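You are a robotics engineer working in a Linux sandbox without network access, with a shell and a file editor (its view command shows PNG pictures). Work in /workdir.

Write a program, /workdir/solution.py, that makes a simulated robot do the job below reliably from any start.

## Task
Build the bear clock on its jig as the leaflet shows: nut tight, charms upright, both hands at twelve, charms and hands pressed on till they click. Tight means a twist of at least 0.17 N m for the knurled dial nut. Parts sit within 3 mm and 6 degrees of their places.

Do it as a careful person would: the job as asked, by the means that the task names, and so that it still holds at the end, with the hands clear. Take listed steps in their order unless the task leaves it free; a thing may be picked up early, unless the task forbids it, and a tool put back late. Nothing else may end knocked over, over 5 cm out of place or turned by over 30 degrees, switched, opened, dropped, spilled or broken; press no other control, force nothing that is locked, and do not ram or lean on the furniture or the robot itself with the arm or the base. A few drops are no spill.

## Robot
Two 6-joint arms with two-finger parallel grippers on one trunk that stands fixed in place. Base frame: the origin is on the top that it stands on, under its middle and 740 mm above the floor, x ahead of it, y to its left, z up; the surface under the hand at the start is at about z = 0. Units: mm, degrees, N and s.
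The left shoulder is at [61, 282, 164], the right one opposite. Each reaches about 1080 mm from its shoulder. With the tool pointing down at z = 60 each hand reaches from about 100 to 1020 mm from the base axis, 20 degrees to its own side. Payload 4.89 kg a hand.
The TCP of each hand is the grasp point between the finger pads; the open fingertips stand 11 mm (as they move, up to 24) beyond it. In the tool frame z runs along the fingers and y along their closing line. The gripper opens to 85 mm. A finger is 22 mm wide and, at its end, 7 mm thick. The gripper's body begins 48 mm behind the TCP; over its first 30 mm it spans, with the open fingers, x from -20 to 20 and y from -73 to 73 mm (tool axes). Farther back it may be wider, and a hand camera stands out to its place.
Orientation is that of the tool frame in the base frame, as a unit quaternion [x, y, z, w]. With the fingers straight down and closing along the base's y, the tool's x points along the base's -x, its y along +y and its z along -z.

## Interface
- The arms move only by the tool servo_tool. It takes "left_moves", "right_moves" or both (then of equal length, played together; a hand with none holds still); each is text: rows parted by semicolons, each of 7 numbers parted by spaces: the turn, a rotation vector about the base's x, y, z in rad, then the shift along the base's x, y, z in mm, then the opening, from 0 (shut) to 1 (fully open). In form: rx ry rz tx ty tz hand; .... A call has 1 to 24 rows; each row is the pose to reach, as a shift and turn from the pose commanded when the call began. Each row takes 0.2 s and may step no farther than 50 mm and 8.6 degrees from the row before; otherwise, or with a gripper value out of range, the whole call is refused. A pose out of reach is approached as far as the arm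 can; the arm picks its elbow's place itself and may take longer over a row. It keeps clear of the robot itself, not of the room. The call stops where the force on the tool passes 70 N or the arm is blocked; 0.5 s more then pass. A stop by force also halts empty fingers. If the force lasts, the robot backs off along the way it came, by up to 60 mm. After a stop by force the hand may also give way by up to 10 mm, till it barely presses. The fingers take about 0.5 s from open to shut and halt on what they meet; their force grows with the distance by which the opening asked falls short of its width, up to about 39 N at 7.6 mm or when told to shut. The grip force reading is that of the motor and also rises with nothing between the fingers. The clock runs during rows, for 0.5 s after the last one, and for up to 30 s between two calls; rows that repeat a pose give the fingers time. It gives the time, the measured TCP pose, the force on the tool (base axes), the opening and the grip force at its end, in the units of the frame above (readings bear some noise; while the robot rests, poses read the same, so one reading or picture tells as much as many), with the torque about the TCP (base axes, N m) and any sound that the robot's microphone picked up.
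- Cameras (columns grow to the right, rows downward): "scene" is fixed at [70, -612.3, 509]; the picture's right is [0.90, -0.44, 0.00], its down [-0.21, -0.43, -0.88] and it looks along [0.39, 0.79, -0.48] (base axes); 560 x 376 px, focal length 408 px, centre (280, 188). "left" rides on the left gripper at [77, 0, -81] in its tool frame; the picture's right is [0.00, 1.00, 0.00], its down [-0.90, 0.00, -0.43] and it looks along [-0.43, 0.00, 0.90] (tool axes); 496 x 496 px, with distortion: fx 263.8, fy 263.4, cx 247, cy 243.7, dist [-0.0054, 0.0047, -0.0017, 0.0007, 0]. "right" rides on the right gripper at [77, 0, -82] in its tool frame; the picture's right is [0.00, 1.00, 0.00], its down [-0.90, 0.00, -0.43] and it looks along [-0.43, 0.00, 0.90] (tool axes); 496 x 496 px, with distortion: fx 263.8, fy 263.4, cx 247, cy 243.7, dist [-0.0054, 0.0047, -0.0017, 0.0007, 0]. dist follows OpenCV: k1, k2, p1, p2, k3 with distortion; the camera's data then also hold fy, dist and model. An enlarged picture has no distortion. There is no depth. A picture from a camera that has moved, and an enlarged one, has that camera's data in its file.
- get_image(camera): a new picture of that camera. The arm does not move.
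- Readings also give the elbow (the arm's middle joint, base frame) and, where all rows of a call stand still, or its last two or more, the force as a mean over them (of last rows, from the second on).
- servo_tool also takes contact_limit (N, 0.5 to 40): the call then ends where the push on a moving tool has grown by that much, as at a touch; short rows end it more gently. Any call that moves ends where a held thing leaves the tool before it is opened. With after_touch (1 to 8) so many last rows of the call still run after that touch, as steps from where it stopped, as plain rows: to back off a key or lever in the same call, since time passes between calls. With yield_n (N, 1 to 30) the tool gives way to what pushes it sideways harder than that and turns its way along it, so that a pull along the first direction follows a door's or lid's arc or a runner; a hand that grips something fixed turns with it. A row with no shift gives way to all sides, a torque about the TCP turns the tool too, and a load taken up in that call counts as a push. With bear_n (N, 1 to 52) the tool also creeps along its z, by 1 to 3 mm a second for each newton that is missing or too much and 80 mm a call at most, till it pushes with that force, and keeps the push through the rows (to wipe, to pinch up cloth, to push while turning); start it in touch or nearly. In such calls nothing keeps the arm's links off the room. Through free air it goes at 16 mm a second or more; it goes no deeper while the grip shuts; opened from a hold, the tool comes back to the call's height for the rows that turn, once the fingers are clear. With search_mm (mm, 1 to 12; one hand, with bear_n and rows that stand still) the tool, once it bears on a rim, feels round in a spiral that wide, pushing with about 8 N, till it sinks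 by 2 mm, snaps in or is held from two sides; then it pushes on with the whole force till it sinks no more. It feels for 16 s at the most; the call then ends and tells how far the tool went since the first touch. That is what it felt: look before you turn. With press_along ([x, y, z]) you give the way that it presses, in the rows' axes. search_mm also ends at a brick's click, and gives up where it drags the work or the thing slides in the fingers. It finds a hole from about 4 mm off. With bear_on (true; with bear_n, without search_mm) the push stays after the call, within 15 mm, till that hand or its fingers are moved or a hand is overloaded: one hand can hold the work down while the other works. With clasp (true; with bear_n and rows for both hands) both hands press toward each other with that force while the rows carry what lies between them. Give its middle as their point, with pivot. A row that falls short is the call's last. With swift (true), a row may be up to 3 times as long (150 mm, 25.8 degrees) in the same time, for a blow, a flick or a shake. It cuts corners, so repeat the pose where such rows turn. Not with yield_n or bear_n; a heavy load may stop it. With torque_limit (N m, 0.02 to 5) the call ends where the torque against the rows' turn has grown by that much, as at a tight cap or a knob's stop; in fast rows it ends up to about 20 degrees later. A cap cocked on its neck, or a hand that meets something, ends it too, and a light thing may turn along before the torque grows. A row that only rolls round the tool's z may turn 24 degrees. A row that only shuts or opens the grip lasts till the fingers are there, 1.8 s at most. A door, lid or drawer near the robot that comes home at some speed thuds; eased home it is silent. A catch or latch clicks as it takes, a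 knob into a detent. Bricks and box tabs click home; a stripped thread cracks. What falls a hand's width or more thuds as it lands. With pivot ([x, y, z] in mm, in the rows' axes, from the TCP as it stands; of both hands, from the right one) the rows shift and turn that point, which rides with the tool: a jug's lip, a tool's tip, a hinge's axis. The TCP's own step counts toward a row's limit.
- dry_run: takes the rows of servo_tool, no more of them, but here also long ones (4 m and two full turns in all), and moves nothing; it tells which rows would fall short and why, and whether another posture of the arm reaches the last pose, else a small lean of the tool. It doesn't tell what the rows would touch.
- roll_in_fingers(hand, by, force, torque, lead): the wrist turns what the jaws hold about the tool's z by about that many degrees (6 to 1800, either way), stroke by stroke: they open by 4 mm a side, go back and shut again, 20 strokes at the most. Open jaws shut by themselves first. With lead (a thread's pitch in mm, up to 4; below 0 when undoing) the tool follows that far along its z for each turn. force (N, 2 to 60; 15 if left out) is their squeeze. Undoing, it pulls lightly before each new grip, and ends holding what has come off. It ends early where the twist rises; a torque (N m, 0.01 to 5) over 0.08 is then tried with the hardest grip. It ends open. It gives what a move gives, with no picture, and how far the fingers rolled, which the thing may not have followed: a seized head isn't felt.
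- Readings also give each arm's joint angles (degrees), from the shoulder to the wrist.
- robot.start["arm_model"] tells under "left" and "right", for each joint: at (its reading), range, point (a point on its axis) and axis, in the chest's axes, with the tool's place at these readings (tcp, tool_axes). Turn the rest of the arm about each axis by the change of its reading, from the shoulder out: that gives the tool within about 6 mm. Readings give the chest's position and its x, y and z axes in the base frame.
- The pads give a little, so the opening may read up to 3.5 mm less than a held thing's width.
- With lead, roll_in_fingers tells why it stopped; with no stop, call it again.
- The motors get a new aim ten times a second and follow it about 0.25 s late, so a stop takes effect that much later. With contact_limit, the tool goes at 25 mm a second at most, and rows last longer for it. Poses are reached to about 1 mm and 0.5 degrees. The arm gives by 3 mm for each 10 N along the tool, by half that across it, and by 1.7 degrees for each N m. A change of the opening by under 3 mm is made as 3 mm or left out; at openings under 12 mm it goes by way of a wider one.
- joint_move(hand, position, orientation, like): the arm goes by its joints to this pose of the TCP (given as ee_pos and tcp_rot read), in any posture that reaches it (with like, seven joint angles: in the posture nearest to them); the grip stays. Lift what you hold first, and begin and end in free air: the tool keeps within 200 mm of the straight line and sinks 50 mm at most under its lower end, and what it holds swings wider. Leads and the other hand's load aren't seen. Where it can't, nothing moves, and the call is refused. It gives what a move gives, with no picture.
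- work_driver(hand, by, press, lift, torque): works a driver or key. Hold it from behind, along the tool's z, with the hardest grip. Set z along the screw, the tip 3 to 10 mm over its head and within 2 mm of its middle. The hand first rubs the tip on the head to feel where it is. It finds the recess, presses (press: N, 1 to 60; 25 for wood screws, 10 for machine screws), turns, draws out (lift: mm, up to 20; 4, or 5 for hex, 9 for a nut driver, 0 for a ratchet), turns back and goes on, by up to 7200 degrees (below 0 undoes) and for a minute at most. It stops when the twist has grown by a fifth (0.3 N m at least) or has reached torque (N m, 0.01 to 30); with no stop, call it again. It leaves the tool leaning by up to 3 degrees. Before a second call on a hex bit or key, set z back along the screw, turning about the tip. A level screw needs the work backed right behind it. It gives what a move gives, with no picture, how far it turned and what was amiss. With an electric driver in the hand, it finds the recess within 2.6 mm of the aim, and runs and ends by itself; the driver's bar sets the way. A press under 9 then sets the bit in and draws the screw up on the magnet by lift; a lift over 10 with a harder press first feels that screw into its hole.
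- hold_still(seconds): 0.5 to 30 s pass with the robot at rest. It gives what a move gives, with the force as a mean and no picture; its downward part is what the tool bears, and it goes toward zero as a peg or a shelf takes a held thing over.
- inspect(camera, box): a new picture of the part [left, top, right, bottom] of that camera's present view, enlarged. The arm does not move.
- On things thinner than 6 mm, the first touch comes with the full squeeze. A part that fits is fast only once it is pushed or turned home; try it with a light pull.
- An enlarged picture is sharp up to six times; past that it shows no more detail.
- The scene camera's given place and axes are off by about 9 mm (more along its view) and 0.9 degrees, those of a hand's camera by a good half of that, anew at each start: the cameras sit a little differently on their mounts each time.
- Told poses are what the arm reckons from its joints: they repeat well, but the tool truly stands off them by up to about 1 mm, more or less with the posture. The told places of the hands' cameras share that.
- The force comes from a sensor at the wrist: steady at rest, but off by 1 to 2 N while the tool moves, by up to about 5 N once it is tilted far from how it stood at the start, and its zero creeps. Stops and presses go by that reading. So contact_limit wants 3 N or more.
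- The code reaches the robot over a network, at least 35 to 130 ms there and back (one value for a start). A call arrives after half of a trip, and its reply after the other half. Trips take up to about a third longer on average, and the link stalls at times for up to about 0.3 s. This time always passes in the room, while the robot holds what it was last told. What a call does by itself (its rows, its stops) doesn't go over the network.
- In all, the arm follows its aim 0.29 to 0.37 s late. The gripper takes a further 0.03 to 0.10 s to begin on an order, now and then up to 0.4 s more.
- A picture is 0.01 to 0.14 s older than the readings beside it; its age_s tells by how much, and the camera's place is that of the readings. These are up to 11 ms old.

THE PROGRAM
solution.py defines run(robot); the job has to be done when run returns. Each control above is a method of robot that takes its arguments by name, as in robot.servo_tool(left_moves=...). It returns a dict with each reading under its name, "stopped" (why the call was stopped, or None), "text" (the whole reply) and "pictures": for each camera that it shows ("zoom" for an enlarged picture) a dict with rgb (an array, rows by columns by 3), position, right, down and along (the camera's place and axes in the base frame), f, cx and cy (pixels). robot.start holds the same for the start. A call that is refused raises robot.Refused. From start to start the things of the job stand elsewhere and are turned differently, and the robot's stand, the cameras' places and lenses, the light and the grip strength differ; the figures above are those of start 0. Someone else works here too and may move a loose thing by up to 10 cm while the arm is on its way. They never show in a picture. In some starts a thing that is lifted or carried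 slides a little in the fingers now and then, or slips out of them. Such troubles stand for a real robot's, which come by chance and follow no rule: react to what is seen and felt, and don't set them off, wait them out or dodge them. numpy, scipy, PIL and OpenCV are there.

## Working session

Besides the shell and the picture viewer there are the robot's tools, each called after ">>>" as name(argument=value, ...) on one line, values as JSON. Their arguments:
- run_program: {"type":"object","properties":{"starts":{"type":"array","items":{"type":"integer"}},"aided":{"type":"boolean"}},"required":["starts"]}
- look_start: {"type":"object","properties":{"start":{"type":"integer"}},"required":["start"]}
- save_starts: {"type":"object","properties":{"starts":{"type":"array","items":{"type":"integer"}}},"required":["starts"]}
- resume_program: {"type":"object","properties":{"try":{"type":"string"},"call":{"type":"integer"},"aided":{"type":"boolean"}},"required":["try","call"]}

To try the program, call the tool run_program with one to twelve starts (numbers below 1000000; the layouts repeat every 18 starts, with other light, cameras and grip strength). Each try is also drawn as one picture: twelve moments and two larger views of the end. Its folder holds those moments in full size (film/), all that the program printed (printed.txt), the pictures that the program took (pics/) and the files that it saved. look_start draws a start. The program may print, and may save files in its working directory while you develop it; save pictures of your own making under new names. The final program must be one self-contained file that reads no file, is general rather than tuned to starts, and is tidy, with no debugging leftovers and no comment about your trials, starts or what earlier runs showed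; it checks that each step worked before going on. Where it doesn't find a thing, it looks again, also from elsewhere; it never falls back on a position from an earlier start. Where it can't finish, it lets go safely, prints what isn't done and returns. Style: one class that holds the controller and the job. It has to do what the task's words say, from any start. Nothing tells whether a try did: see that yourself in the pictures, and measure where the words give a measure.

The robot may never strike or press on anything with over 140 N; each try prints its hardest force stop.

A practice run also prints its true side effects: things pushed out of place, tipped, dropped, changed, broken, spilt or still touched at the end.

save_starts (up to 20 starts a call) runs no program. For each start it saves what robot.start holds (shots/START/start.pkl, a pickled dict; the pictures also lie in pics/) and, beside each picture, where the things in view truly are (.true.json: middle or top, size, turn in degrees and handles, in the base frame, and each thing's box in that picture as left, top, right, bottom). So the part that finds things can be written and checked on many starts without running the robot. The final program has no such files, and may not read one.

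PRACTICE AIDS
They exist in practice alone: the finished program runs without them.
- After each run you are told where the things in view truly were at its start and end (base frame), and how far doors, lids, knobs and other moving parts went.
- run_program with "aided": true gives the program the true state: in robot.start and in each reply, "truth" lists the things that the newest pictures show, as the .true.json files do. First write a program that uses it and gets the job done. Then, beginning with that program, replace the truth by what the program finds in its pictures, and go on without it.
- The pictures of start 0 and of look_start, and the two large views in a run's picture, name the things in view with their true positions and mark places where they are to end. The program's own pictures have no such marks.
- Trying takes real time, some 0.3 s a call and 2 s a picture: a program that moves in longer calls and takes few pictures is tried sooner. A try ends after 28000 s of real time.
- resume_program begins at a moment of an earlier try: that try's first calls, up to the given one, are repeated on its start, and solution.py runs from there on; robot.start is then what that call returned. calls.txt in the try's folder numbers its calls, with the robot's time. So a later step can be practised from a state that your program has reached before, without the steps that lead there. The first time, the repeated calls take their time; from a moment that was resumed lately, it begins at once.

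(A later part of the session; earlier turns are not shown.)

>>> run_program(starts=[187,188,189,190,191,192,193,194,195,196,197,201])

```text
start 187: the program ran to its end; ended at 1497 s after 848 calls; force stops 0; side effects: none; picture: runs/061_start187/film.png
truly, at the start (base frame, mm): clock movement middle [270.0, 241.0, 27.0], turned -91.0 degrees; bear dial middle [149.0, 1027.0, 65.0], turned -65.0 degrees; knurled dial nut middle [411.0, 532.0, 5.0], turned 64.0 degrees; pegged bear middle [83.0, 670.0, 9.0], turned -35.0 degrees; pegged bear middle [180.0, 407.0, 16.0], turned -97.0 degrees; pegged bear middle [180.0, 351.0, 16.0], turned -84.0 degrees; pegged heart middle [169.0, 275.0, 9.0], turned 20.0 degrees; pegged heart middle [487.0, 475.0, 9.0], turned -86.0 degrees; pegged star middle [459.0, 426.0, 8.0], turned -27.0 degrees; pegged star middle [351.0, 545.0, 9.0], turned -159.0 degrees; pegged star middle [433.0, 622.0, 9.0], turned -102.0 degrees; minute hand middle [499.0, 330.0, 6.0], turned 132.0 degrees; leaflet middle [649.0, -160.0, 133.0], turned -90.0 degrees; wooden block middle [150.0, 1028.0, 30.0], turned -65.0 degrees; crank middle [363.0, -341.0, 10.0], turned 0.0 degrees; feed guide middle [365.0, -480.0, 9.0], turned -90.0 degrees
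truly, at the end (base frame, mm): bear dial middle [258.0, 710.0, 67.0], turned -89.0 degrees; knurled dial nut middle [255.0, 710.0, 76.0], turned -50.0 degrees; pegged bear middle [342.0, 712.0, 73.0], turned -89.0 degrees; pegged bear middle [258.0, 624.0, 73.0], turned -89.0 degrees; pegged bear middle [170.0, 708.0, 73.0], turned -88.0 degrees; pegged bear middle [254.0, 796.0, 73.0], turned -88.0 degrees; pegged heart middle [329.0, 668.0, 73.0], turned -90.0 degrees; pegged heart middle [295.0, 785.0, 73.0], turned -90.0 degrees; pegged heart middle [178.0, 751.0, 73.0], turned -89.0 degrees; pegged heart middle [212.0, 634.0, 73.0], turned -89.0 degrees; pegged star middle [329.0, 753.0, 73.0], turned -160.0 degrees; pegged star middle [298.0, 637.0, 73.0], turned 55.0 degrees; pegged star middle [181.0, 666.0, 73.0], turned -17.0 degrees; pegged star middle [209.0, 782.0, 73.0], turned 127.0 degrees; hour hand middle [276.0, 711.0, 87.0], turned -88.0 degrees; minute hand middle [285.0, 711.0, 99.0], turned -88.0 degrees
The clock is built.
done 17 clock 1497.0
cpu 73 s

start 188: the program ran to its end; ended at 1395 s after 779 calls; force stops 0; side effects: none; picture: runs/061_start188/film.png
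truly, at the start (base frame, mm): clock movement middle [450.0, 169.0, 27.0], turned -87.0 degrees; bear dial middle [277.0, 615.0, 46.0], turned -83.0 degrees; knurled dial nut middle [476.0, 82.0, 5.0], turned -106.0 degrees; pegged bear middle [170.0, 197.0, 9.0], turned -14.0 degrees; pegged bear middle [113.0, 176.0, 9.0], turned 142.0 degrees; pegged bear middle [97.0, 103.0, 9.0], turned 42.0 degrees; pegged bear middle [153.0, -24.0, 9.0], turned -13.0 degrees; pegged heart middle [302.0, 237.0, 8.0], turned 37.0 degrees; pegged heart middle [435.0, 329.0, 9.0], turned 2.0 degrees; pegged heart middle [86.0, -42.0, 9.0], turned -85.0 degrees; pegged heart middle [421.0, 78.0, 9.0], turned -19.0 degrees; pegged star middle [540.0, 139.0, 9.0], turned 94.0 degrees; pegged star middle [537.0, 33.0, 9.0], turned 122.0 degrees; pegged star middle [500.0, 312.0, 9.0], turned -151.0 degrees; pegged star middle [359.0, 217.0, 9.0], turned 47.0 degrees; hour hand middle [451.0, 23.0, 5.0], turned -79.0 degrees
truly, at the end (base frame, mm): clock movement middle [316.0, 360.0, 73.0], turned -89.0 degrees; bear dial middle [308.0, 360.0, 67.0], turned -88.0 degrees; knurled dial nut middle [305.0, 360.0, 76.0], turned 156.0 degrees; pegged bear middle [392.0, 363.0, 73.0], turned -88.0 degrees; pegged bear middle [221.0, 357.0, 73.0], turned -88.0 degrees; pegged bear middle [303.0, 446.0, 73.0], turned -88.0 degrees; pegged heart middle [264.0, 284.0, 73.0], turned -89.0 degrees; pegged heart middle [380.0, 320.0, 73.0], turned -88.0 degrees; pegged heart middle [345.0, 436.0, 73.0], turned -88.0 degrees; pegged heart middle [229.0, 401.0, 73.0], turned -87.0 degrees; pegged star middle [260.0, 435.0, 73.0], turned -16.0 degrees; pegged star middle [379.0, 407.0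, 73.0], turned -17.0 degrees; pegged star middle [231.0, 315.0, 73.0], turned 55.0 degrees; pegged star middle [350.0, 286.0, 73.0], turned 127.0 degrees; hour hand middle [326.0, 361.0, 87.0], turned -87.0 degrees; minute hand middle [336.0, 362.0, 99.0], turned -87.0 degrees
The clock is built.
done 17 clock 1395.2
cpu 108 s

start 189: the program ran to its end; ended at 1385 s after 792 calls; force stops 0; side effects: none; picture: runs/061_start189/film.png
truly, at the start (base frame, mm): clock movement middle [508.0, 372.0, 27.0], turned -9.0 degrees; bear dial middle [246.0, 606.0, 65.0], turned -78.0 degrees; knurled dial nut middle [409.0, 151.0, 5.0], turned 164.0 degrees; pegged bear middle [230.0, 169.0, 16.0], turned -90.0 degrees; pegged bear middle [97.0, 165.0, 9.0], turned 77.0 degrees; pegged bear middle [147.0, 101.0, 9.0], turned 3.0 degrees; pegged bear middle [89.0, -8.0, 9.0], turned -20.0 degrees; pegged heart middle [601.0, 102.0, 9.0], turned 177.0 degrees; pegged heart middle [272.0, -99.0, 9.0], turned 83.0 degrees; pegged heart middle [509.0, 243.0, 9.0], turned -32.0 degrees; pegged heart middle [512.0, 164.0, 9.0], turned -174.0 degrees; pegged star middle [132.0, -103.0, 9.0], turned -58.0 degrees; pegged star middle [454.0, 281.0, 9.0], turned 132.0 degrees; pegged star middle [506.0, 76.0, 9.0], turned -147.0 degrees; pegged star middle [151.0, 195.0, 9.0], turned -120.0 degrees; hour hand middle [432.0, 92.0, 5.0], turned 57.0 degrees
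truly, at the end (base frame, mm): clock movement middle [316.0, 359.0, 73.0], turned -90.0 degrees; bear dial middle [308.0, 359.0, 67.0], turned -89.0 degrees; knurled dial nut middle [305.0, 359.0, 76.0], turned 59.0 degrees; pegged bear middle [304.0, 445.0, 73.0], turned -90.0 degrees; pegged bear middle [392.0, 361.0, 73.0], turned -88.0 degrees; pegged bear middle [308.0, 273.0, 73.0], turned -88.0 degrees; pegged bear middle [220.0, 358.0, 73.0], turned -89.0 degrees; pegged heart middle [229.0, 401.0, 73.0], turned -89.0 degrees; pegged heart middle [346.0, 435.0, 73.0], turned -88.0 degrees; pegged heart middle [263.0, 284.0, 73.0], turned -89.0 degrees; pegged heart middle [379.0, 318.0, 73.0], turned -87.0 degrees; pegged star middle [379.0, 402.0, 73.0], turned -160.0 degrees; pegged star middle [350.0, 287.0, 73.0], turned -16.0 degrees; pegged star middle [259.0, 432.0, 73.0], turned 127.0 degrees; pegged star middle [230.0, 314.0, 73.0], turned 127.0 degrees; hour hand middle [326.0, 360.0, 87.0], turned -89.0 degrees
The clock is built.
done 17 clock 1385.4
cpu 63 s

start 190: the program ran to its end; ended at 1318 s after 762 calls; force stops 0; side effects: none; picture: runs/061_start190/film.png
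truly, at the start (base frame, mm): clock movement middle [557.0, 54.0, 27.0], turned -30.0 degrees; bear dial middle [350.0, 692.0, 65.0], turned -119.0 degrees; knurled dial nut middle [424.0, 152.0, 5.0], turned -75.0 degrees; pegged bear middle [258.0, 215.0, 9.0], turned 94.0 degrees; pegged bear middle [230.0, 57.0, 16.0], turned -97.0 degrees; pegged bear middle [207.0, -95.0, 9.0], turned 156.0 degrees; pegged heart middle [425.0, 350.0, 9.0], turned -161.0 degrees; pegged heart middle [204.0, 231.0, 9.0], turned -52.0 degrees; pegged heart middle [359.0, 226.0, 9.0], turned 138.0 degrees; pegged heart middle [154.0, 213.0, 9.0], turned -174.0 degrees; pegged star middle [490.0, 289.0, 9.0], turned 161.0 degrees; pegged star middle [154.0, 90.0, 9.0], turned 12.0 degrees; pegged star middle [491.0, 219.0, 9.0], turned 148.0 degrees; pegged star middle [475.0, 110.0, 9.0], turned 33.0 degrees; hour hand middle [440.0, 18.0, 5.0], turned 68.0 degrees; minute hand middle [419.0, -125.0, 6.0], turned 67.0 degrees
truly, at the end (base frame, mm): clock movement middle [317.0, 359.0, 73.0], turned -90.0 degrees; bear dial middle [309.0, 359.0, 67.0], turned -89.0 degrees; knurled dial nut middle [306.0, 359.0, 76.0], turned -180.0 degrees; pegged bear middle [393.0, 360.0, 73.0], turned -89.0 degrees; pegged bear middle [308.0, 273.0, 73.0], turned -89.0 degrees; pegged bear middle [306.0, 445.0, 73.0], turned -89.0 degrees; pegged bear middle [221.0, 358.0, 73.0], turned -88.0 degrees; pegged heart middle [263.0, 284.0, 73.0], turned -89.0 degrees; pegged heart middle [380.0, 317.0, 73.0], turned -89.0 degrees; pegged heart middle [230.0, 401.0, 73.0], turned -88.0 degrees; pegged heart middle [347.0, 434.0, 73.0], turned -90.0 degrees; pegged star middle [349.0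, 286.0, 73.0], turned 54.0 degrees; pegged star middle [381.0, 403.0, 73.0], turned -90.0 degrees; pegged star middle [231.0, 316.0, 73.0], turned 56.0 degrees; pegged star middle [263.0, 433.0, 73.0], turned -88.0 degrees; hour hand middle [327.0, 359.0, 87.0], turned -89.0 degrees
The clock is built.
done 17 clock 1318.4
cpu 64 s

start 191: the program ran to its end; ended at 1253 s after 726 calls; force stops 0; side effects: none; picture: runs/061_start191/film.png
truly, at the start (base frame, mm): clock movement middle [517.0, 313.0, 27.0], turned -115.0 degrees; bear dial middle [391.0, 641.0, 65.0], turned -101.0 degrees; knurled dial nut middle [477.0, 93.0, 5.0], turned 119.0 degrees; pegged bear middle [309.0, 233.0, 10.0], turned -32.0 degrees; pegged bear middle [228.0, 171.0, 16.0], turned 35.0 degrees; pegged bear middle [118.0, 89.0, 9.0], turned -87.0 degrees; pegged bear middle [44.0, 110.0, 9.0], turned 124.0 degrees; pegged heart middle [474.0, 143.0, 9.0], turned -100.0 degrees; pegged heart middle [83.0, 212.0, 9.0], turned -51.0 degrees; pegged heart middle [527.0, 45.0, 9.0], turned -1.0 degrees; pegged heart middle [285.0, 114.0, 16.0], turned 163.0 degrees; pegged star middle [433.0, 342.0, 9.0], turned 38.0 degrees; pegged star middle [418.0, 172.0, 9.0], turned 128.0 degrees; pegged star middle [174.0, -95.0, 9.0], turned 93.0 degrees; pegged star middle [405.0, 97.0, 9.0], turned 107.0 degrees; hour hand middle [462.0, 17.0, 5.0], turned -78.0 degrees
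truly, at the end (base frame, mm): clock movement middle [316.0, 360.0, 73.0], turned -89.0 degrees; bear dial middle [309.0, 360.0, 67.0], turned -89.0 degrees; knurled dial nut middle [305.0, 360.0, 76.0], turned -3.0 degrees; pegged bear middle [393.0, 362.0, 73.0], turned -88.0 degrees; pegged bear middle [305.0, 446.0, 73.0], turned -89.0 degrees; pegged bear middle [308.0, 274.0, 73.0], turned -89.0 degrees; pegged bear middle [221.0, 358.0, 73.0], turned -90.0 degrees; pegged heart middle [263.0, 285.0, 73.0], turned -88.0 degrees; pegged heart middle [229.0, 402.0, 73.0], turned -90.0 degrees; pegged heart middle [346.0, 435.0, 73.0], turned -91.0 degrees; pegged heart middle [380.0, 318.0, 73.0], turned -88.0 degrees; pegged star middle [351.0, 286.0, 73.0], turned -88.0 degrees; pegged star middle [232.0, 317.0, 73.0], turned -17.0 degrees; pegged star middle [380.0, 406.0, 73.0], turned -17.0 degrees; pegged star middle [261.0, 435.0, 73.0], turned -18.0 degrees; hour hand middle [326.0, 361.0, 87.0], turned -88.0 degrees
The clock is built.
done 17 clock 1253.2
cpu 65 s

start 192: the program ran to its end; ended at 1225 s after 713 calls; force stops 0; side effects: none; picture: runs/061_start192/film.png
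truly, at the start (base frame, mm): clock movement middle [488.0, 357.0, 27.0], turned -62.0 degrees; bear dial middle [313.0, 624.0, 65.0], turned -59.0 degrees; knurled dial nut middle [519.0, 176.0, 5.0], turned -1.0 degrees; pegged bear middle [84.0, 201.0, 9.0], turned 77.0 degrees; pegged bear middle [230.0, 113.0, 16.0], turned -85.0 degrees; pegged bear middle [191.0, 10.0, 10.0], turned 103.0 degrees; pegged bear middle [230.0, -77.0, 9.0], turned -86.0 degrees; pegged heart middle [398.0, 92.0, 9.0], turned -59.0 degrees; pegged heart middle [442.0, 274.0, 9.0], turned 52.0 degrees; pegged heart middle [242.0, 227.0, 9.0], turned -68.0 degrees; pegged heart middle [53.0, 92.0, 9.0], turned -176.0 degrees; pegged star middle [116.0, 264.0, 9.0], turned 85.0 degrees; pegged star middle [490.0, 76.0, 9.0], turned -35.0 degrees; pegged star middle [445.0, 160.0, 9.0], turned 175.0 degrees; pegged star middle [165.0, 73.0, 9.0], turned -142.0 degrees; hour hand middle [424.0, 28.0, 5.0], turned -89.0 degrees
truly, at the end (base frame, mm): clock movement middle [316.0, 360.0, 73.0], turned -91.0 degrees; bear dial middle [308.0, 360.0, 67.0], turned -90.0 degrees; knurled dial nut middle [305.0, 360.0, 76.0], turned -105.0 degrees; pegged bear middle [393.0, 360.0, 73.0], turned -90.0 degrees; pegged bear middle [306.0, 446.0, 73.0], turned -90.0 degrees; pegged bear middle [307.0, 274.0, 73.0], turned -92.0 degrees; pegged bear middle [221.0, 360.0, 73.0], turned -90.0 degrees; pegged heart middle [262.0, 285.0, 73.0], turned -89.0 degrees; pegged heart middle [230.0, 403.0, 73.0], turned -89.0 degrees; pegged heart middle [379.0, 317.0, 73.0], turned -89.0 degrees; pegged heart middle [347.0, 434.0, 73.0], turned -89.0 degrees; pegged star middle [231.0, 318.0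, 73.0], turned -17.0 degrees; pegged star middle [263.0, 433.0, 73.0], turned -162.0 degrees; pegged star middle [347.0, 286.0, 73.0], turned 55.0 degrees; pegged star middle [378.0, 402.0, 73.0], turned 126.0 degrees; hour hand middle [326.0, 360.0, 87.0], turned -90.0 degrees
The clock is built.
done 17 clock 1224.5
cpu 63 s

start 193: the program ran to its end; ended at 1513 s after 890 calls; force stops 0; side effects: none; picture: runs/061_start193/film.png
truly, at the start (base frame, mm): clock movement middle [494.0, 425.0, 27.0], turned 66.0 degrees; bear dial middle [304.0, 652.0, 65.0], turned -109.0 degrees; knurled dial nut middle [405.0, 101.0, 5.0], turned -127.0 degrees; pegged bear middle [192.0, 37.0, 10.0], turned 114.0 degrees; pegged bear middle [276.0, -92.0, 9.0], turned -156.0 degrees; pegged heart middle [124.0, 4.0, 9.0], turned 149.0 degrees; pegged heart middle [179.0, 283.0, 9.0], turned 24.0 degrees; pegged heart middle [527.0, 176.0, 9.0], turned 48.0 degrees; pegged heart middle [363.0, 210.0, 8.0], turned 93.0 degrees; pegged star middle [151.0, 199.0, 9.0], turned -163.0 degrees; pegged star middle [499.0, 95.0, 9.0], turned 72.0 degrees; pegged star middle [419.0, 240.0, 9.0], turned -158.0 degrees; pegged star middle [438.0, 186.0, 9.0], turned -171.0 degrees; hour hand middle [427.0, -8.0, 5.0], turned -115.0 degrees; minute hand middle [511.0, -74.0, 6.0], turned 34.0 degrees; wooden block middle [306.0, 651.0, 30.0], turned -109.0 degrees
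truly, at the end (base frame, mm): clock movement middle [317.0, 360.0, 73.0], turned -90.0 degrees; bear dial middle [309.0, 361.0, 67.0], turned -89.0 degrees; knurled dial nut middle [306.0, 360.0, 76.0], turned 115.0 degrees; pegged bear middle [393.0, 362.0, 73.0], turned -90.0 degrees; pegged bear middle [309.0, 275.0, 73.0], turned -88.0 degrees; pegged bear middle [221.0, 359.0, 73.0], turned -89.0 degrees; pegged bear middle [305.0, 447.0, 73.0], turned -89.0 degrees; pegged heart middle [346.0, 436.0, 73.0], turned -88.0 degrees; pegged heart middle [264.0, 285.0, 73.0], turned -89.0 degrees; pegged heart middle [230.0, 402.0, 73.0], turned -88.0 degrees; pegged heart middle [380.0, 319.0, 73.0], turned -88.0 degrees; pegged star middle [231.0, 317.0, 73.0], turned 55.0 degrees; pegged star middle [381.0, 405.0, 73.0], turned -89.0 degrees; pegged star middle [349.0, 288.0, 73.0], turned 56.0 degrees; pegged star middle [260.0, 435.0, 73.0], turned 55.0 degrees; hour hand middle [327.0, 361.0, 87.0], turned -89.0 degrees
The clock is built.
done 17 clock 1513.2
cpu 84 s

start 194: the program ran to its end; ended at 1198 s after 669 calls; force stops 0; side effects: none; picture: runs/061_start194/film.png
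truly, at the start (base frame, mm): clock movement middle [568.0, -173.0, 27.0], turned -172.0 degrees; bear dial middle [268.0, 540.0, 65.0], turned -114.0 degrees; knurled dial nut middle [537.0, 56.0, 5.0], turned -95.0 degrees; pegged bear middle [80.0, 185.0, 9.0], turned 124.0 degrees; pegged bear middle [139.0, 133.0, 9.0], turned 100.0 degrees; pegged bear middle [230.0, -43.0, 16.0], turned -97.0 degrees; pegged bear middle [147.0, -119.0, 9.0], turned -114.0 degrees; pegged heart middle [373.0, -191.0, 9.0], turned -60.0 degrees; pegged heart middle [179.0, -204.0, 9.0], turned 51.0 degrees; pegged heart middle [466.0, 88.0, 9.0], turned -178.0 degrees; pegged star middle [272.0, -139.0, 9.0], turned -109.0 degrees; pegged star middle [482.0, 220.0, 9.0], turned 55.0 degrees; pegged star middle [413.0, 81.0, 9.0], turned 70.0 degrees; pegged star middle [131.0, -8.0, 9.0], turned 93.0 degrees; hour hand middle [554.0, -48.0, 5.0], turned -91.0 degrees; minute hand middle [459.0, -118.0, 6.0], turned -56.0 degrees
truly, at the end (base frame, mm): clock movement middle [315.0, 259.0, 73.0], turned -90.0 degrees; bear dial middle [307.0, 259.0, 67.0], turned -89.0 degrees; knurled dial nut middle [304.0, 259.0, 76.0], turned 158.0 degrees; pegged bear middle [307.0, 173.0, 73.0], turned -90.0 degrees; pegged bear middle [392.0, 261.0, 73.0], turned -88.0 degrees; pegged bear middle [220.0, 257.0, 73.0], turned -89.0 degrees; pegged bear middle [304.0, 345.0, 73.0], turned -89.0 degrees; pegged heart middle [379.0, 218.0, 73.0], turned -90.0 degrees; pegged heart middle [228.0, 301.0, 73.0], turned -89.0 degrees; pegged heart middle [345.0, 335.0, 73.0], turned -91.0 degrees; pegged heart middle [262.0, 184.0, 73.0], turned -91.0 degrees; pegged star middle [377.0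, 303.0, 73.0], turned 128.0 degrees; pegged star middle [350.0, 186.0, 73.0], turned -89.0 degrees; pegged star middle [231.0, 216.0, 73.0], turned -18.0 degrees; pegged star middle [260.0, 334.0, 73.0], turned -17.0 degrees; hour hand middle [325.0, 260.0, 87.0], turned -89.0 degrees
The clock is built.
done 17 clock 1198.1
cpu 60 s

start 195: the program ran to its end; ended at 1342 s after 754 calls; force stops 0; side effects: none; picture: runs/061_start195/film.png
truly, at the start (base frame, mm): clock movement middle [453.0, 411.0, 27.0], turned -16.0 degrees; bear dial middle [212.0, 562.0, 65.0], turned -107.0 degrees; knurled dial nut middle [416.0, 151.0, 5.0], turned -62.0 degrees; pegged bear middle [78.0, 211.0, 9.0], turned -81.0 degrees; pegged bear middle [180.0, 63.0, 16.0], turned -85.0 degrees; pegged bear middle [180.0, 7.0, 16.0], turned -97.0 degrees; pegged bear middle [163.0, -124.0, 9.0], turned 24.0 degrees; pegged heart middle [91.0, 46.0, 9.0], turned 179.0 degrees; pegged heart middle [237.0, 177.0, 9.0], turned 58.0 degrees; pegged heart middle [423.0, 286.0, 9.0], turned -23.0 degrees; pegged heart middle [25.0, 208.0, 9.0], turned 91.0 degrees; pegged star middle [380.0, 85.0, 9.0], turned -83.0 degrees; pegged star middle [536.0, 103.0, 9.0], turned 105.0 degrees; pegged star middle [434.0, 97.0, 9.0], turned -85.0 degrees; hour hand middle [483.0, 6.0, 5.0], turned -82.0 degrees; leaflet middle [640.0, 394.0, 133.0], turned -95.0 degrees
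truly, at the end (base frame, mm): clock movement middle [266.0, 310.0, 73.0], turned -89.0 degrees; bear dial middle [258.0, 310.0, 67.0], turned -87.0 degrees; knurled dial nut middle [255.0, 310.0, 76.0], turned 175.0 degrees; pegged bear middle [342.0, 314.0, 73.0], turned -88.0 degrees; pegged bear middle [252.0, 396.0, 73.0], turned -87.0 degrees; pegged bear middle [261.0, 224.0, 73.0], turned -87.0 degrees; pegged bear middle [171.0, 306.0, 73.0], turned -87.0 degrees; pegged heart middle [294.0, 387.0, 73.0], turned -88.0 degrees; pegged heart middle [215.0, 234.0, 73.0], turned -86.0 degrees; pegged heart middle [331.0, 271.0, 73.0], turned -87.0 degrees; pegged heart middle [178.0, 349.0, 73.0], turned -89.0 degrees; pegged star middle [328.0, 355.0, 73.0], turned -159.0 degrees; pegged star middle [301.0, 237.0, 73.0], turned 129.0 degrees; pegged star middle [209.0, 384.0, 73.0], turned -15.0 degrees; pegged star middle [182.0, 262.0, 73.0], turned 130.0 degrees; hour hand middle [276.0, 311.0, 87.0], turned -87.0 degrees
The clock is built.
done 17 clock 1341.5
cpu 90 s

start 196: the program ran to its end; ended at 1235 s after 720 calls; force stops 0; side effects: none; picture: runs/061_start196/film.png
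truly, at the start (base frame, mm): clock movement middle [434.0, 63.0, 27.0], turned 160.0 degrees; bear dial middle [405.0, 558.0, 65.0], turned -84.0 degrees; knurled dial nut middle [568.0, 72.0, 5.0], turned -51.0 degrees; pegged bear middle [230.0, 69.0, 16.0], turned -90.0 degrees; pegged bear middle [230.0, 13.0, 16.0], turned -85.0 degrees; pegged bear middle [230.0, -43.0, 16.0], turned -97.0 degrees; pegged bear middle [347.0, -206.0, 9.0], turned 75.0 degrees; pegged heart middle [242.0, -192.0, 9.0], turned 158.0 degrees; pegged heart middle [336.0, 129.0, 9.0], turned -171.0 degrees; pegged heart middle [496.0, 180.0, 9.0], turned -116.0 degrees; pegged heart middle [266.0, 135.0, 9.0], turned -150.0 degrees; pegged star middle [470.0, -186.0, 9.0], turned 36.0 degrees; pegged star middle [524.0, 301.0, 9.0], turned -86.0 degrees; pegged star middle [511.0, 31.0, 9.0], turned -112.0 degrees; pegged star middle [185.0, 132.0, 9.0], turned -102.0 degrees; hour hand middle [580.0, 9.0, 5.0], turned -64.0 degrees
truly, at the end (base frame, mm): clock movement middle [316.0, 259.0, 73.0], turned -90.0 degrees; bear dial middle [309.0, 259.0, 67.0], turned -88.0 degrees; knurled dial nut middle [305.0, 259.0, 76.0], turned -158.0 degrees; pegged bear middle [393.0, 262.0, 73.0], turned -88.0 degrees; pegged bear middle [309.0, 173.0, 73.0], turned -88.0 degrees; pegged bear middle [221.0, 257.0, 73.0], turned -89.0 degrees; pegged bear middle [304.0, 345.0, 73.0], turned -88.0 degrees; pegged heart middle [346.0, 335.0, 73.0], turned -87.0 degrees; pegged heart middle [264.0, 183.0, 73.0], turned -88.0 degrees; pegged heart middle [229.0, 300.0, 73.0], turned -88.0 degrees; pegged heart middle [381.0, 218.0, 73.0], turned -88.0 degrees; pegged star middle [380.0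, 305.0, 73.0], turned -88.0 degrees; pegged star middle [231.0, 213.0, 73.0], turned 127.0 degrees; pegged star middle [259.0, 331.0, 73.0], turned 127.0 degrees; pegged star middle [352.0, 186.0, 73.0], turned -88.0 degrees; hour hand middle [326.0, 260.0, 87.0], turned -88.0 degrees
The clock is built.
done 17 clock 1235.0
cpu 56 s

start 197: the program ran to its end; ended at 1410 s after 691 calls; force stops 0; side effects: none; picture: runs/061_start197/film.png
truly, at the start (base frame, mm): clock movement middle [480.0, 359.0, 27.0], turned -103.0 degrees; bear dial middle [306.0, 594.0, 65.0], turned -124.0 degrees; knurled dial nut middle [521.0, 132.0, 5.0], turned -49.0 degrees; pegged bear middle [340.0, 228.0, 9.0], turned 57.0 degrees; pegged bear middle [230.0, 113.0, 16.0], turned -85.0 degrees; pegged bear middle [102.0, 213.0, 9.0], turned -107.0 degrees; pegged bear middle [230.0, 1.0, 16.0], turned -84.0 degrees; pegged heart middle [554.0, -19.0, 9.0], turned -100.0 degrees; pegged heart middle [284.0, 113.0, 16.0], turned -84.0 degrees; pegged heart middle [186.0, 334.0, 10.0], turned 36.0 degrees; pegged heart middle [261.0, 204.0, 10.0], turned 75.0 degrees; pegged star middle [273.0, -84.0, 9.0], turned -63.0 degrees; pegged star middle [431.0, 257.0, 12.0], turned -25.0 degrees; pegged star middle [514.0, 46.0, 9.0], turned -9.0 degrees; pegged star middle [115.0, 138.0, 9.0], turned -146.0 degrees; hour hand middle [436.0, 127.0, 5.0], turned -116.0 degrees
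truly, at the end (base frame, mm): clock movement middle [316.0, 360.0, 73.0], turned -89.0 degrees; bear dial middle [308.0, 360.0, 67.0], turned -88.0 degrees; knurled dial nut middle [305.0, 360.0, 76.0], turned -150.0 degrees; pegged bear middle [393.0, 362.0, 73.0], turned -88.0 degrees; pegged bear middle [221.0, 357.0, 73.0], turned -89.0 degrees; pegged bear middle [309.0, 274.0, 73.0], turned -89.0 degrees; pegged bear middle [304.0, 446.0, 73.0], turned -88.0 degrees; pegged heart middle [554.0, -19.0, 9.0], turned -100.0 degrees; pegged heart middle [380.0, 319.0, 73.0], turned -89.0 degrees; pegged heart middle [183.0, 361.0, 9.0], turned 45.0 degrees; pegged heart middle [264.0, 284.0, 73.0], turned -89.0 degrees; pegged star middle [273.0, -84.0, 9.0], turned -63.0 degrees; pegged star middle [431.0, 257.0, 12.0], turned -25.0 degrees; pegged star middle [514.0, 46.0, 9.0], turned -9.0 degrees; pegged star middle [115.0, 138.0, 9.0], turned -146.0 degrees; hour hand middle [436.0, 127.0, 5.0], turned -116.0 degrees
Stopped, as the heart cannot be brought to its place. Not done: heart at 7, heart at 10, star at 2, star at 5, star at 8, star at 11, hour hand, minute hand.
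done 9 clock 1409.5
cpu 232 s

start 201: the program ran to its end; ended at 1319 s after 788 calls; force stops 0; side effects: none; picture: runs/061_start201/film.png
truly, at the start (base frame, mm): clock movement middle [582.0, -278.0, 27.0], turned 148.0 degrees; bear dial middle [496.0, 447.0, 5.0], turned 141.0 degrees; knurled dial nut middle [433.0, -30.0, 5.0], turned -98.0 degrees; pegged bear middle [96.0, 96.0, 9.0], turned -20.0 degrees; pegged bear middle [233.0, -104.0, 16.0], turned -84.0 degrees; pegged bear middle [235.0, -160.0, 16.0], turned -95.0 degrees; pegged bear middle [240.0, -253.0, 10.0], turned -4.0 degrees; pegged heart middle [93.0, -37.0, 9.0], turned -152.0 degrees; pegged heart middle [426.0, 148.0, 8.0], turned 31.0 degrees; pegged heart middle [500.0, 217.0, 9.0], turned -42.0 degrees; pegged heart middle [322.0, -259.0, 9.0], turned -142.0 degrees; pegged star middle [469.0, 50.0, 9.0], turned -84.0 degrees; pegged star middle [555.0, -68.0, 9.0], turned -32.0 degrees; pegged star middle [127.0, -124.0, 9.0], turned 130.0 degrees; pegged star middle [265.0, -6.0, 8.0], turned 36.0 degrees; hour hand middle [490.0, -53.0, 5.0], turned 38.0 degrees
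truly, at the end (base frame, mm): clock movement middle [317.0, 160.0, 73.0], turned -90.0 degrees; bear dial middle [309.0, 161.0, 67.0], turned -90.0 degrees; knurled dial nut middle [306.0, 160.0, 76.0], turned 149.0 degrees; pegged bear middle [306.0, 247.0, 73.0], turned -89.0 degrees; pegged bear middle [393.0, 161.0, 73.0], turned -89.0 degrees; pegged bear middle [308.0, 75.0, 73.0], turned -90.0 degrees; pegged bear middle [221.0, 160.0, 73.0], turned -89.0 degrees; pegged heart middle [230.0, 203.0, 73.0], turned -89.0 degrees; pegged heart middle [380.0, 118.0, 73.0], turned -89.0 degrees; pegged heart middle [262.0, 86.0, 73.0], turned -90.0 degrees; pegged heart middle [347.0, 235.0, 73.0], turned -90.0 degrees; pegged star middle [230.0, 116.0, 73.0], turned 127.0 degrees; pegged star middle [263.0, 233.0, 73.0], turned -161.0 degrees; pegged star middle [380.0, 206.0, 73.0], turned -18.0 degrees; pegged star middle [350.0, 88.0, 73.0], turned -19.0 degrees; hour hand middle [327.0, 161.0, 87.0], turned -89.0 degrees
The clock is built.
done 17 clock 1319.0
cpu 68 s
```

```bash
cd /workdir && cat lg.sh; ls runs/061_start197 | head -30; ./lg.sh 061_start197 2>/dev/null | cut -c1-170 | grep -n -i "heart\|make_room\|nudge\|dial" | head -120
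```

```text
#!/bin/bash
# lg.sh RUN [step-prefix] : short log
awk -v k="===== $2" '/=====/{if(k!="===== ")f=0} index($0,k){f=1} f && $1 ~ /^[0-9]+$/' /workdir/runs/$1/log.txt | grep -vE "^ *[0-9]+ +[0-9.]+ (base|down) " | sed 's/  */ /g; s/np.float64//g' | cut -c1-${W:-125}
bench.pkl
calls.txt
film
film.png
log.txt
pics
printed.txt
rec.pkl
solution.py
state_100.pkl
state_156.pkl
state_232.pkl
state_260.pkl
state_318.pkl
state_348.pkl
state_380.pkl
state_454.pkl
state_509.pkl
state_55.pkl
12: 100 169.5 ===== dial
14: 112 187.5 dial again 0.92 (303.7 595.1 69.6 yaw -124.1 tilt 0.1)
15: 112 187.5 dial grip left False 0 (79.5 90.6 0.5 yaw 48.8 tilt 25.0) seat turned 0
16: 117 195.2 dial standoff 0.99 (304.5 595.5 69.7 yaw -124.1 tilt 0.1)
18: 123 204.9 dial held 0.99 (304.0 595.4 149.1 yaw -123.6 tilt 0.1) (0.3 -0.8 0.2 yaw 0.7 tilt 0.6)
19: 126 210.5 dial held 0.95 (304.8 358.6 140.2 yaw -89.5 tilt 0.5) (0.3 -0.3 -1.6 yaw -0.0 tilt 0.7)
20: 130 215.6 dial held 0.96 (305.5 359.3 119.7 yaw -89.5 tilt 0.3) (0.3 -0.1 -0.2 yaw 0.1 tilt 0.3)
21: 134 220.3 dial held 0.95 (305.2 358.4 118.7 yaw -89.5 tilt 0.3) (-0.3 0.1 -1.2 yaw -0.1 tilt 0.3)
22: 138 226.7 dial held 0.96 (304.5 358.4 92.7 yaw -89.4 tilt 0.2) (0.3 -0.2 -0.2 yaw 0.1 tilt 0.2)
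23: 142 233.2 dial held 0.96 (304.8 359.1 71.7 yaw -89.4 tilt 0.1) (-0.2 -0.2 -0.3 yaw 0.0 tilt 0.3)
24: 150 245.4 dial again 0.88 (304.8 358.6 71.9 yaw -89.4 tilt 0.2)
81: 380 763.9 ===== heart at 1
82: 386 772.4 examined heart [259.94 208.34 10.42] 2 0.7 ('(261.2 198.8 3.7 yaw 78.3 tilt 34.7)', (0.1))
85: 393 791.6 RECOVER heart [261.2 198.84 3.58] None
86: 405 810.4 examined heart [181.45 335.78 11.05] 2 0.7 ('(189.4 333.4 1.0 yaw 32.4 tilt 30.1)', (-0.8))
87: 405 810.4 NO GRIP heart (189.4 333.4 1.8 yaw 32.4 tilt 30.1)
88: 405 810.4 NUDGE left (186.5 299.3 35.8 yaw -55.0 tilt 68.0) [-25. 43.3 0. ]
89: 415 848.5 RECOVER heart [189.43 333.38 1.85] None
90: 427 869.1 examined heart [291.86 113.69 25.47] 2 0.52 ('(285.2 113.8 6.7 yaw -84.1 tilt 7.5)', (-2.9))
91: 430 874.6 examined heart [287.95 113.94 26.56] 3 0.52 ('(286.0 112.2 6.9 yaw -83.3 tilt 0.0)', (-0.6))
97: 454 909.0 seated heart 0.91 (-0.0 -0.0 0.0 yaw -0.7 tilt 0.0)
98: 454 909.0 ===== heart at 4
99: 460 917.4 examined heart [261.35 206.33 10.91] 2 0.7 ('(261.2 198.7 3.5 yaw 77.0 tilt 33.9)', (-0.1))
105: 485 967.3 examined heart [526.77 182.07 11.62] 2 0.79 ('(520.6 193.1 1.0 yaw -151.2 tilt 38.8)', (-1.4))
111: 509 1000.2 seated heart 0.9 (-0.1 0.0 0.1 yaw -0.7 tilt 0.0)
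112: 509 1000.2 ===== heart at 7
113: 515 1009.0 examined heart [177.46 360.51 10.22] 2 0.47 ('(185.9 356.9 1.1 yaw 47.9 tilt 36.2)', (-1.1))
114: 518 1015.5 examined heart [180.97 362.25 11.8 ] 3 0.68 ('(186.0 357.3 0.9 yaw 44.0 tilt 37.1)', (-1.4))
115: 518 1015.5 NO GRIP heart (186.0 357.3 2.3 yaw 44.0 tilt 37.1)
116: 518 1015.5 RECOVER heart [185.99 357.32 2.29] None
117: 530 1042.2 examined heart [177.36 360.19 10.63] 2 0.42 ('(185.9 357.9 2.3 yaw 160.4 tilt 46.1)', (-1.3))
118: 533 1048.6 examined heart [180.55 361.93 10.34] 3 0.68 ('(185.8 357.2 1.0 yaw 44.1 tilt 37.3)', (-1.3))
119: 533 1048.6 NO GRIP heart (185.8 357.2 2.3 yaw 44.1 tilt 37.3)
120: 533 1048.6 RECOVER heart [185.85 357.22 2.3 ] None
121: 545 1076.8 examined heart [177.86 360.86 10.45] 2 0.39 ('(183.9 353.9 2.8 yaw -85.8 tilt 33.3)', (0.7))
122: 548 1083.7 examined heart [177.26 364.15 11.46] 3 0.7 ('(186.1 357.3 1.1 yaw 44.7 tilt 37.6)', (-1.2))
123: 548 1083.7 NO GRIP heart (186.1 357.3 2.3 yaw 44.7 tilt 37.6)
124: 548 1083.7 RECOVER heart [186.07 357.31 2.32] None
125: 560 1111.5 examined heart [177.32 360.32 10.1 ] 2 0.47 ('(185.8 356.9 1.1 yaw 45.9 tilt 36.8)', (-1.1))
126: 563 1118.1 examined heart [181.29 362.08 11.65] 3 0.71 ('(186.0 357.2 0.9 yaw 44.3 tilt 37.5)', (-1.4))
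127: 563 1118.1 NO GRIP heart (186.0 357.2 2.3 yaw 44.3 tilt 37.5)
128: 563 1118.1 RECOVER heart [186.05 357.18 2.31] None
129: 575 1145.4 examined heart [177.71 359.29 11.74] 2 0.53 ('(185.9 356.6 1.5 yaw 44.1 tilt 37.4)', (-0.8))
130: 578 1152.2 examined heart [177.24 364.15 11.02] 3 0.72 ('(185.9 357.3 1.0 yaw 44.9 tilt 37.4)', (-1.3))
131: 578 1152.2 NO GRIP heart (185.9 357.3 2.3 yaw 44.9 tilt 37.4)
132: 578 1152.2 RECOVER heart [185.9 357.25 2.31] None
133: 590 1178.5 examined heart [177.9 361. 10.11] 2 0.54 ('(185.8 356.7 1.3 yaw 43.7 tilt 37.1)', (-0.9))
134: 593 1185.4 examined heart [177.27 364.06 11.36] 3 0.72 ('(185.9 357.2 1.2 yaw 44.6 tilt 37.4)', (-1.2))
135: 593 1185.4 NO GRIP heart (185.9 357.2 2.3 yaw 44.6 tilt 37.4)
136: 593 1185.4 RECOVER heart [185.94 357.16 2.31] None
137: 605 1211.4 examined heart [177.68 359.81 11.71] 2 0.4 ('(185.7 357.1 0.6 yaw 49.3 tilt 35.9)', (-1.6))
138: 608 1218.2 examined heart [181.26 362.1 10.92] 3 0.68 ('(186.0 357.3 0.7 yaw 44.8 tilt 37.1)', (-1.6))
139: 608 1218.2 NO GRIP heart (186.0 357.3 2.3 yaw 44.8 tilt 37.1)
140: 608 1218.2 RECOVER heart [186. 357.26 2.29] None
141: 620 1244.5 examined heart [177.84 361.14 10.26] 2 0.38 ('(185.8 353.9 6.4 yaw 135.2 tilt 47.1)', (0.7))
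142: 623 1251.2 examined heart [177.41 364.21 11.13] 3 0.72 ('(186.0 357.3 1.1 yaw 44.5 tilt 37.4)', (-1.2))
143: 623 1251.2 NO GRIP heart (186.0 357.3 2.3 yaw 44.5 tilt 37.4)
144: 623 1251.2 RECOVER heart [186.01 357.31 2.31] None
145: 635 1277.9 examined heart [177.96 360.43 10.73] 2 0.38 ('(183.9 353.6 3.2 yaw -85.9 tilt 33.4)', (1.1))
146: 638 1284.6 examined heart [177.74 364.42 10.19] 3 0.73 ('(186.0 357.3 1.1 yaw 44.9 tilt 37.4)', (-1.2))
147: 638 1284.6 NO GRIP heart (186.0 357.3 2.3 yaw 44.9 tilt 37.4)
148: 638 1284.6 RECOVER heart [186. 357.3 2.3] None
149: 650 1311.2 examined heart [177.98 360.65 10.66] 2 0.43 ('(185.9 357.9 1.8 yaw 158.9 tilt 42.2)', (-1.0))
150: 653 1318.0 examined heart [177.1 364.11 11.36] 3 0.71 ('(185.9 357.2 1.2 yaw 44.8 tilt 37.4)', (-1.1))
151: 653 1318.0 NO GRIP heart (185.9 357.2 2.3 yaw 44.8 tilt 37.4)
152: 653 1318.0 RECOVER heart [185.9 357.22 2.31] None
153: 665 1344.0 examined heart [177.85 361.03 10.04] 2 0.4 ('(184.0 353.7 3.0 yaw -86.1 tilt 33.5)', (0.9))
154: 668 1350.7 examined heart [177.3 364.31 10.98] 3 0.73 ('(186.0 357.3 0.8 yaw 44.4 tilt 37.3)', (-1.5))
155: 668 1350.7 NO GRIP heart (186.0 357.3 2.3 yaw 44.4 tilt 37.3)
156: 668 1350.7 RECOVER heart [185.99 357.33 2.3 ] None
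157: 680 1376.8 examined heart [178.01 360.27 10.44] 2 0.53 ('(185.9 356.7 1.1 yaw 43.8 tilt 37.1)', (-1.2))
158: 683 1383.4 examined heart [177.64 364.19 10.94] 3 0.68 ('(186.1 357.2 0.9 yaw 44.7 tilt 37.5)', (-1.4))
159: 683 1383.4 NO GRIP heart (186.1 357.2 2.3 yaw 44.7 tilt 37.5)
160: 683 1383.4 RECOVER heart [186.12 357.19 2.31] None
```

```bash
cd /workdir && ./lg.sh 061_start197 2>/dev/null | cut -c1-200 | head -32; cat t_sight.py | head -40
```

```text
 55 99.5 ===== movement
 64 120.0 examined movement [476.74 360.62 11.12] 2 0.76 ('(470.2 360.7 -0.3 yaw -102.6 tilt 0.0)', (-0.3))
 64 120.0 grip left True cost 0.99 dir 90 pitch 0.0 own 0.0
 69 126.6 standoff 0.71 (469.8 361.2 -0.0 yaw -102.3 tilt 0.0) [-0.32 0.51 -0. ]
 72 131.9 shut 55.9 56.0
 76 137.1 held 0.67 0.67 [ 0.14 -0.22 0.01] [ 0. -0. -0.64]
 83 146.7 pushed 7 [ 1.09 -0.44 6.78] [] True
 87 150.5 held 0.64 0.67 [ 1. 0.09 -0. ] [-0.29 -0.23 0.32]
 94 160.3 pushed 7 [0.06 1.01 6.67] [] True
 95 165.3 SEARCHED [-1.24 0.31 0.77] []
 100 169.5 seated movement 0.7 (-0.0 -0.2 -0.5 yaw -0.0 tilt 0.0)
 100 169.5 ===== dial
 106 179.4 spindle 0.62 (0.3 -0.5 0.1 yaw 0.5 tilt 0.0)
 112 187.5 dial again 0.92 (303.7 595.1 69.6 yaw -124.1 tilt 0.1)
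 112 187.5 dial grip left False 0 (79.5 90.6 0.5 yaw 48.8 tilt 25.0) seat turned 0
 117 195.2 dial standoff 0.99 (304.5 595.5 69.7 yaw -124.1 tilt 0.1)
 120 200.2 shut 53.5 54.0
 123 204.9 dial held 0.99 (304.0 595.4 149.1 yaw -123.6 tilt 0.1) (0.3 -0.8 0.2 yaw 0.7 tilt 0.6)
 126 210.5 dial held 0.95 (304.8 358.6 140.2 yaw -89.5 tilt 0.5) (0.3 -0.3 -1.6 yaw -0.0 tilt 0.7)
 130 215.6 dial held 0.96 (305.5 359.3 119.7 yaw -89.5 tilt 0.3) (0.3 -0.1 -0.2 yaw 0.1 tilt 0.3)
 134 220.3 dial held 0.95 (305.2 358.4 118.7 yaw -89.5 tilt 0.3) (-0.3 0.1 -1.2 yaw -0.1 tilt 0.3)
 138 226.7 dial held 0.96 (304.5 358.4 92.7 yaw -89.4 tilt 0.2) (0.3 -0.2 -0.2 yaw 0.1 tilt 0.2)
 142 233.2 dial held 0.96 (304.8 359.1 71.7 yaw -89.4 tilt 0.1) (-0.2 -0.2 -0.3 yaw 0.0 tilt 0.3)
 150 245.4 dial again 0.88 (304.8 358.6 71.9 yaw -89.4 tilt 0.2)
 156 254.2 ===== nut
 163 268.0 examined nut [517.72 131.34 10.79] 2 0.71 ('(521.6 131.3 0.6 yaw -2.6 tilt 0.0)', (0.6))
 163 268.0 grip left True cost 4.71 dir 0 pitch 0.0 own 3.4
 168 273.8 standoff 0.06 (521.6 127.9 0.0 yaw -2.6 tilt 0.0) [ 0.05 -3.44 0. ]
 168 273.8 RECOVER nut [521.56 131.33 -0. ] None
 180 289.9 examined nut [519.16 184.7 11.81] 2 0.69 ('(523.2 183.1 0.3 yaw -6.9 tilt 0.0)', (0.3))
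 180 289.9 grip left True cost 4.66 dir -15 pitch 0.0 own 3.4
 185 295.6 standoff 0.62 (523.3 183.1 0.0 yaw -6.4 tilt 0.0) [0.1 0.01 0. ]
from lib import *
import re
def restore(run):
    b=offline(rec(run)['start']); f=sorted(glob.glob(f'runs/{run}/state_*.pkl'))[0]; vars(b).update(pickle.load(open(f,'rb'))); b.hints={k:[] for k in KINDS}; b.mounted=[]; vars(b).pop('sightings',0); return b
NM={'pegged bear':'bear','pegged heart':'heart','pegged star':'star','knurled dial nut':'nut','clock movement':'movement'}
if __name__=='__main__':
  for s in (18,19,21,22,24,25,26,27,28,31,34,35):
    run=f'018_start{s}'; b=restore(run); P=develop(run)
    for p in P: p.camera=p.told@b.mount_error['left']
    t=time.time(); b.gather_hints(P[6:]); T=truth(s); o=''
    for k,H in b.hints.items():
        tt=[np.array(x['centre']) for x in T if NM.get(x['name'],x['name'])==k]
        miss=[x for x in tt if not any(np.linalg.norm((h.place-x)[:2])<25 for h in H)]
        extra=[h for h in H if not any(np.linalg.norm((h.place-x)[:2])<25 for x in tt)]
        want=4 if k in('bear','heart','star') else 1
        if miss or len(H)!=want: o+=' %s %d'%(k,len(H))+''.join(' MISS(%d,%d)'%tuple(x[:2]) for x in miss)+''.join(' +(%d,%d,%d)v%d'%(*h.place,h.votes) for h in extra)+';'
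    print(s,'%.1fs'%(time.time()-t),o)
```

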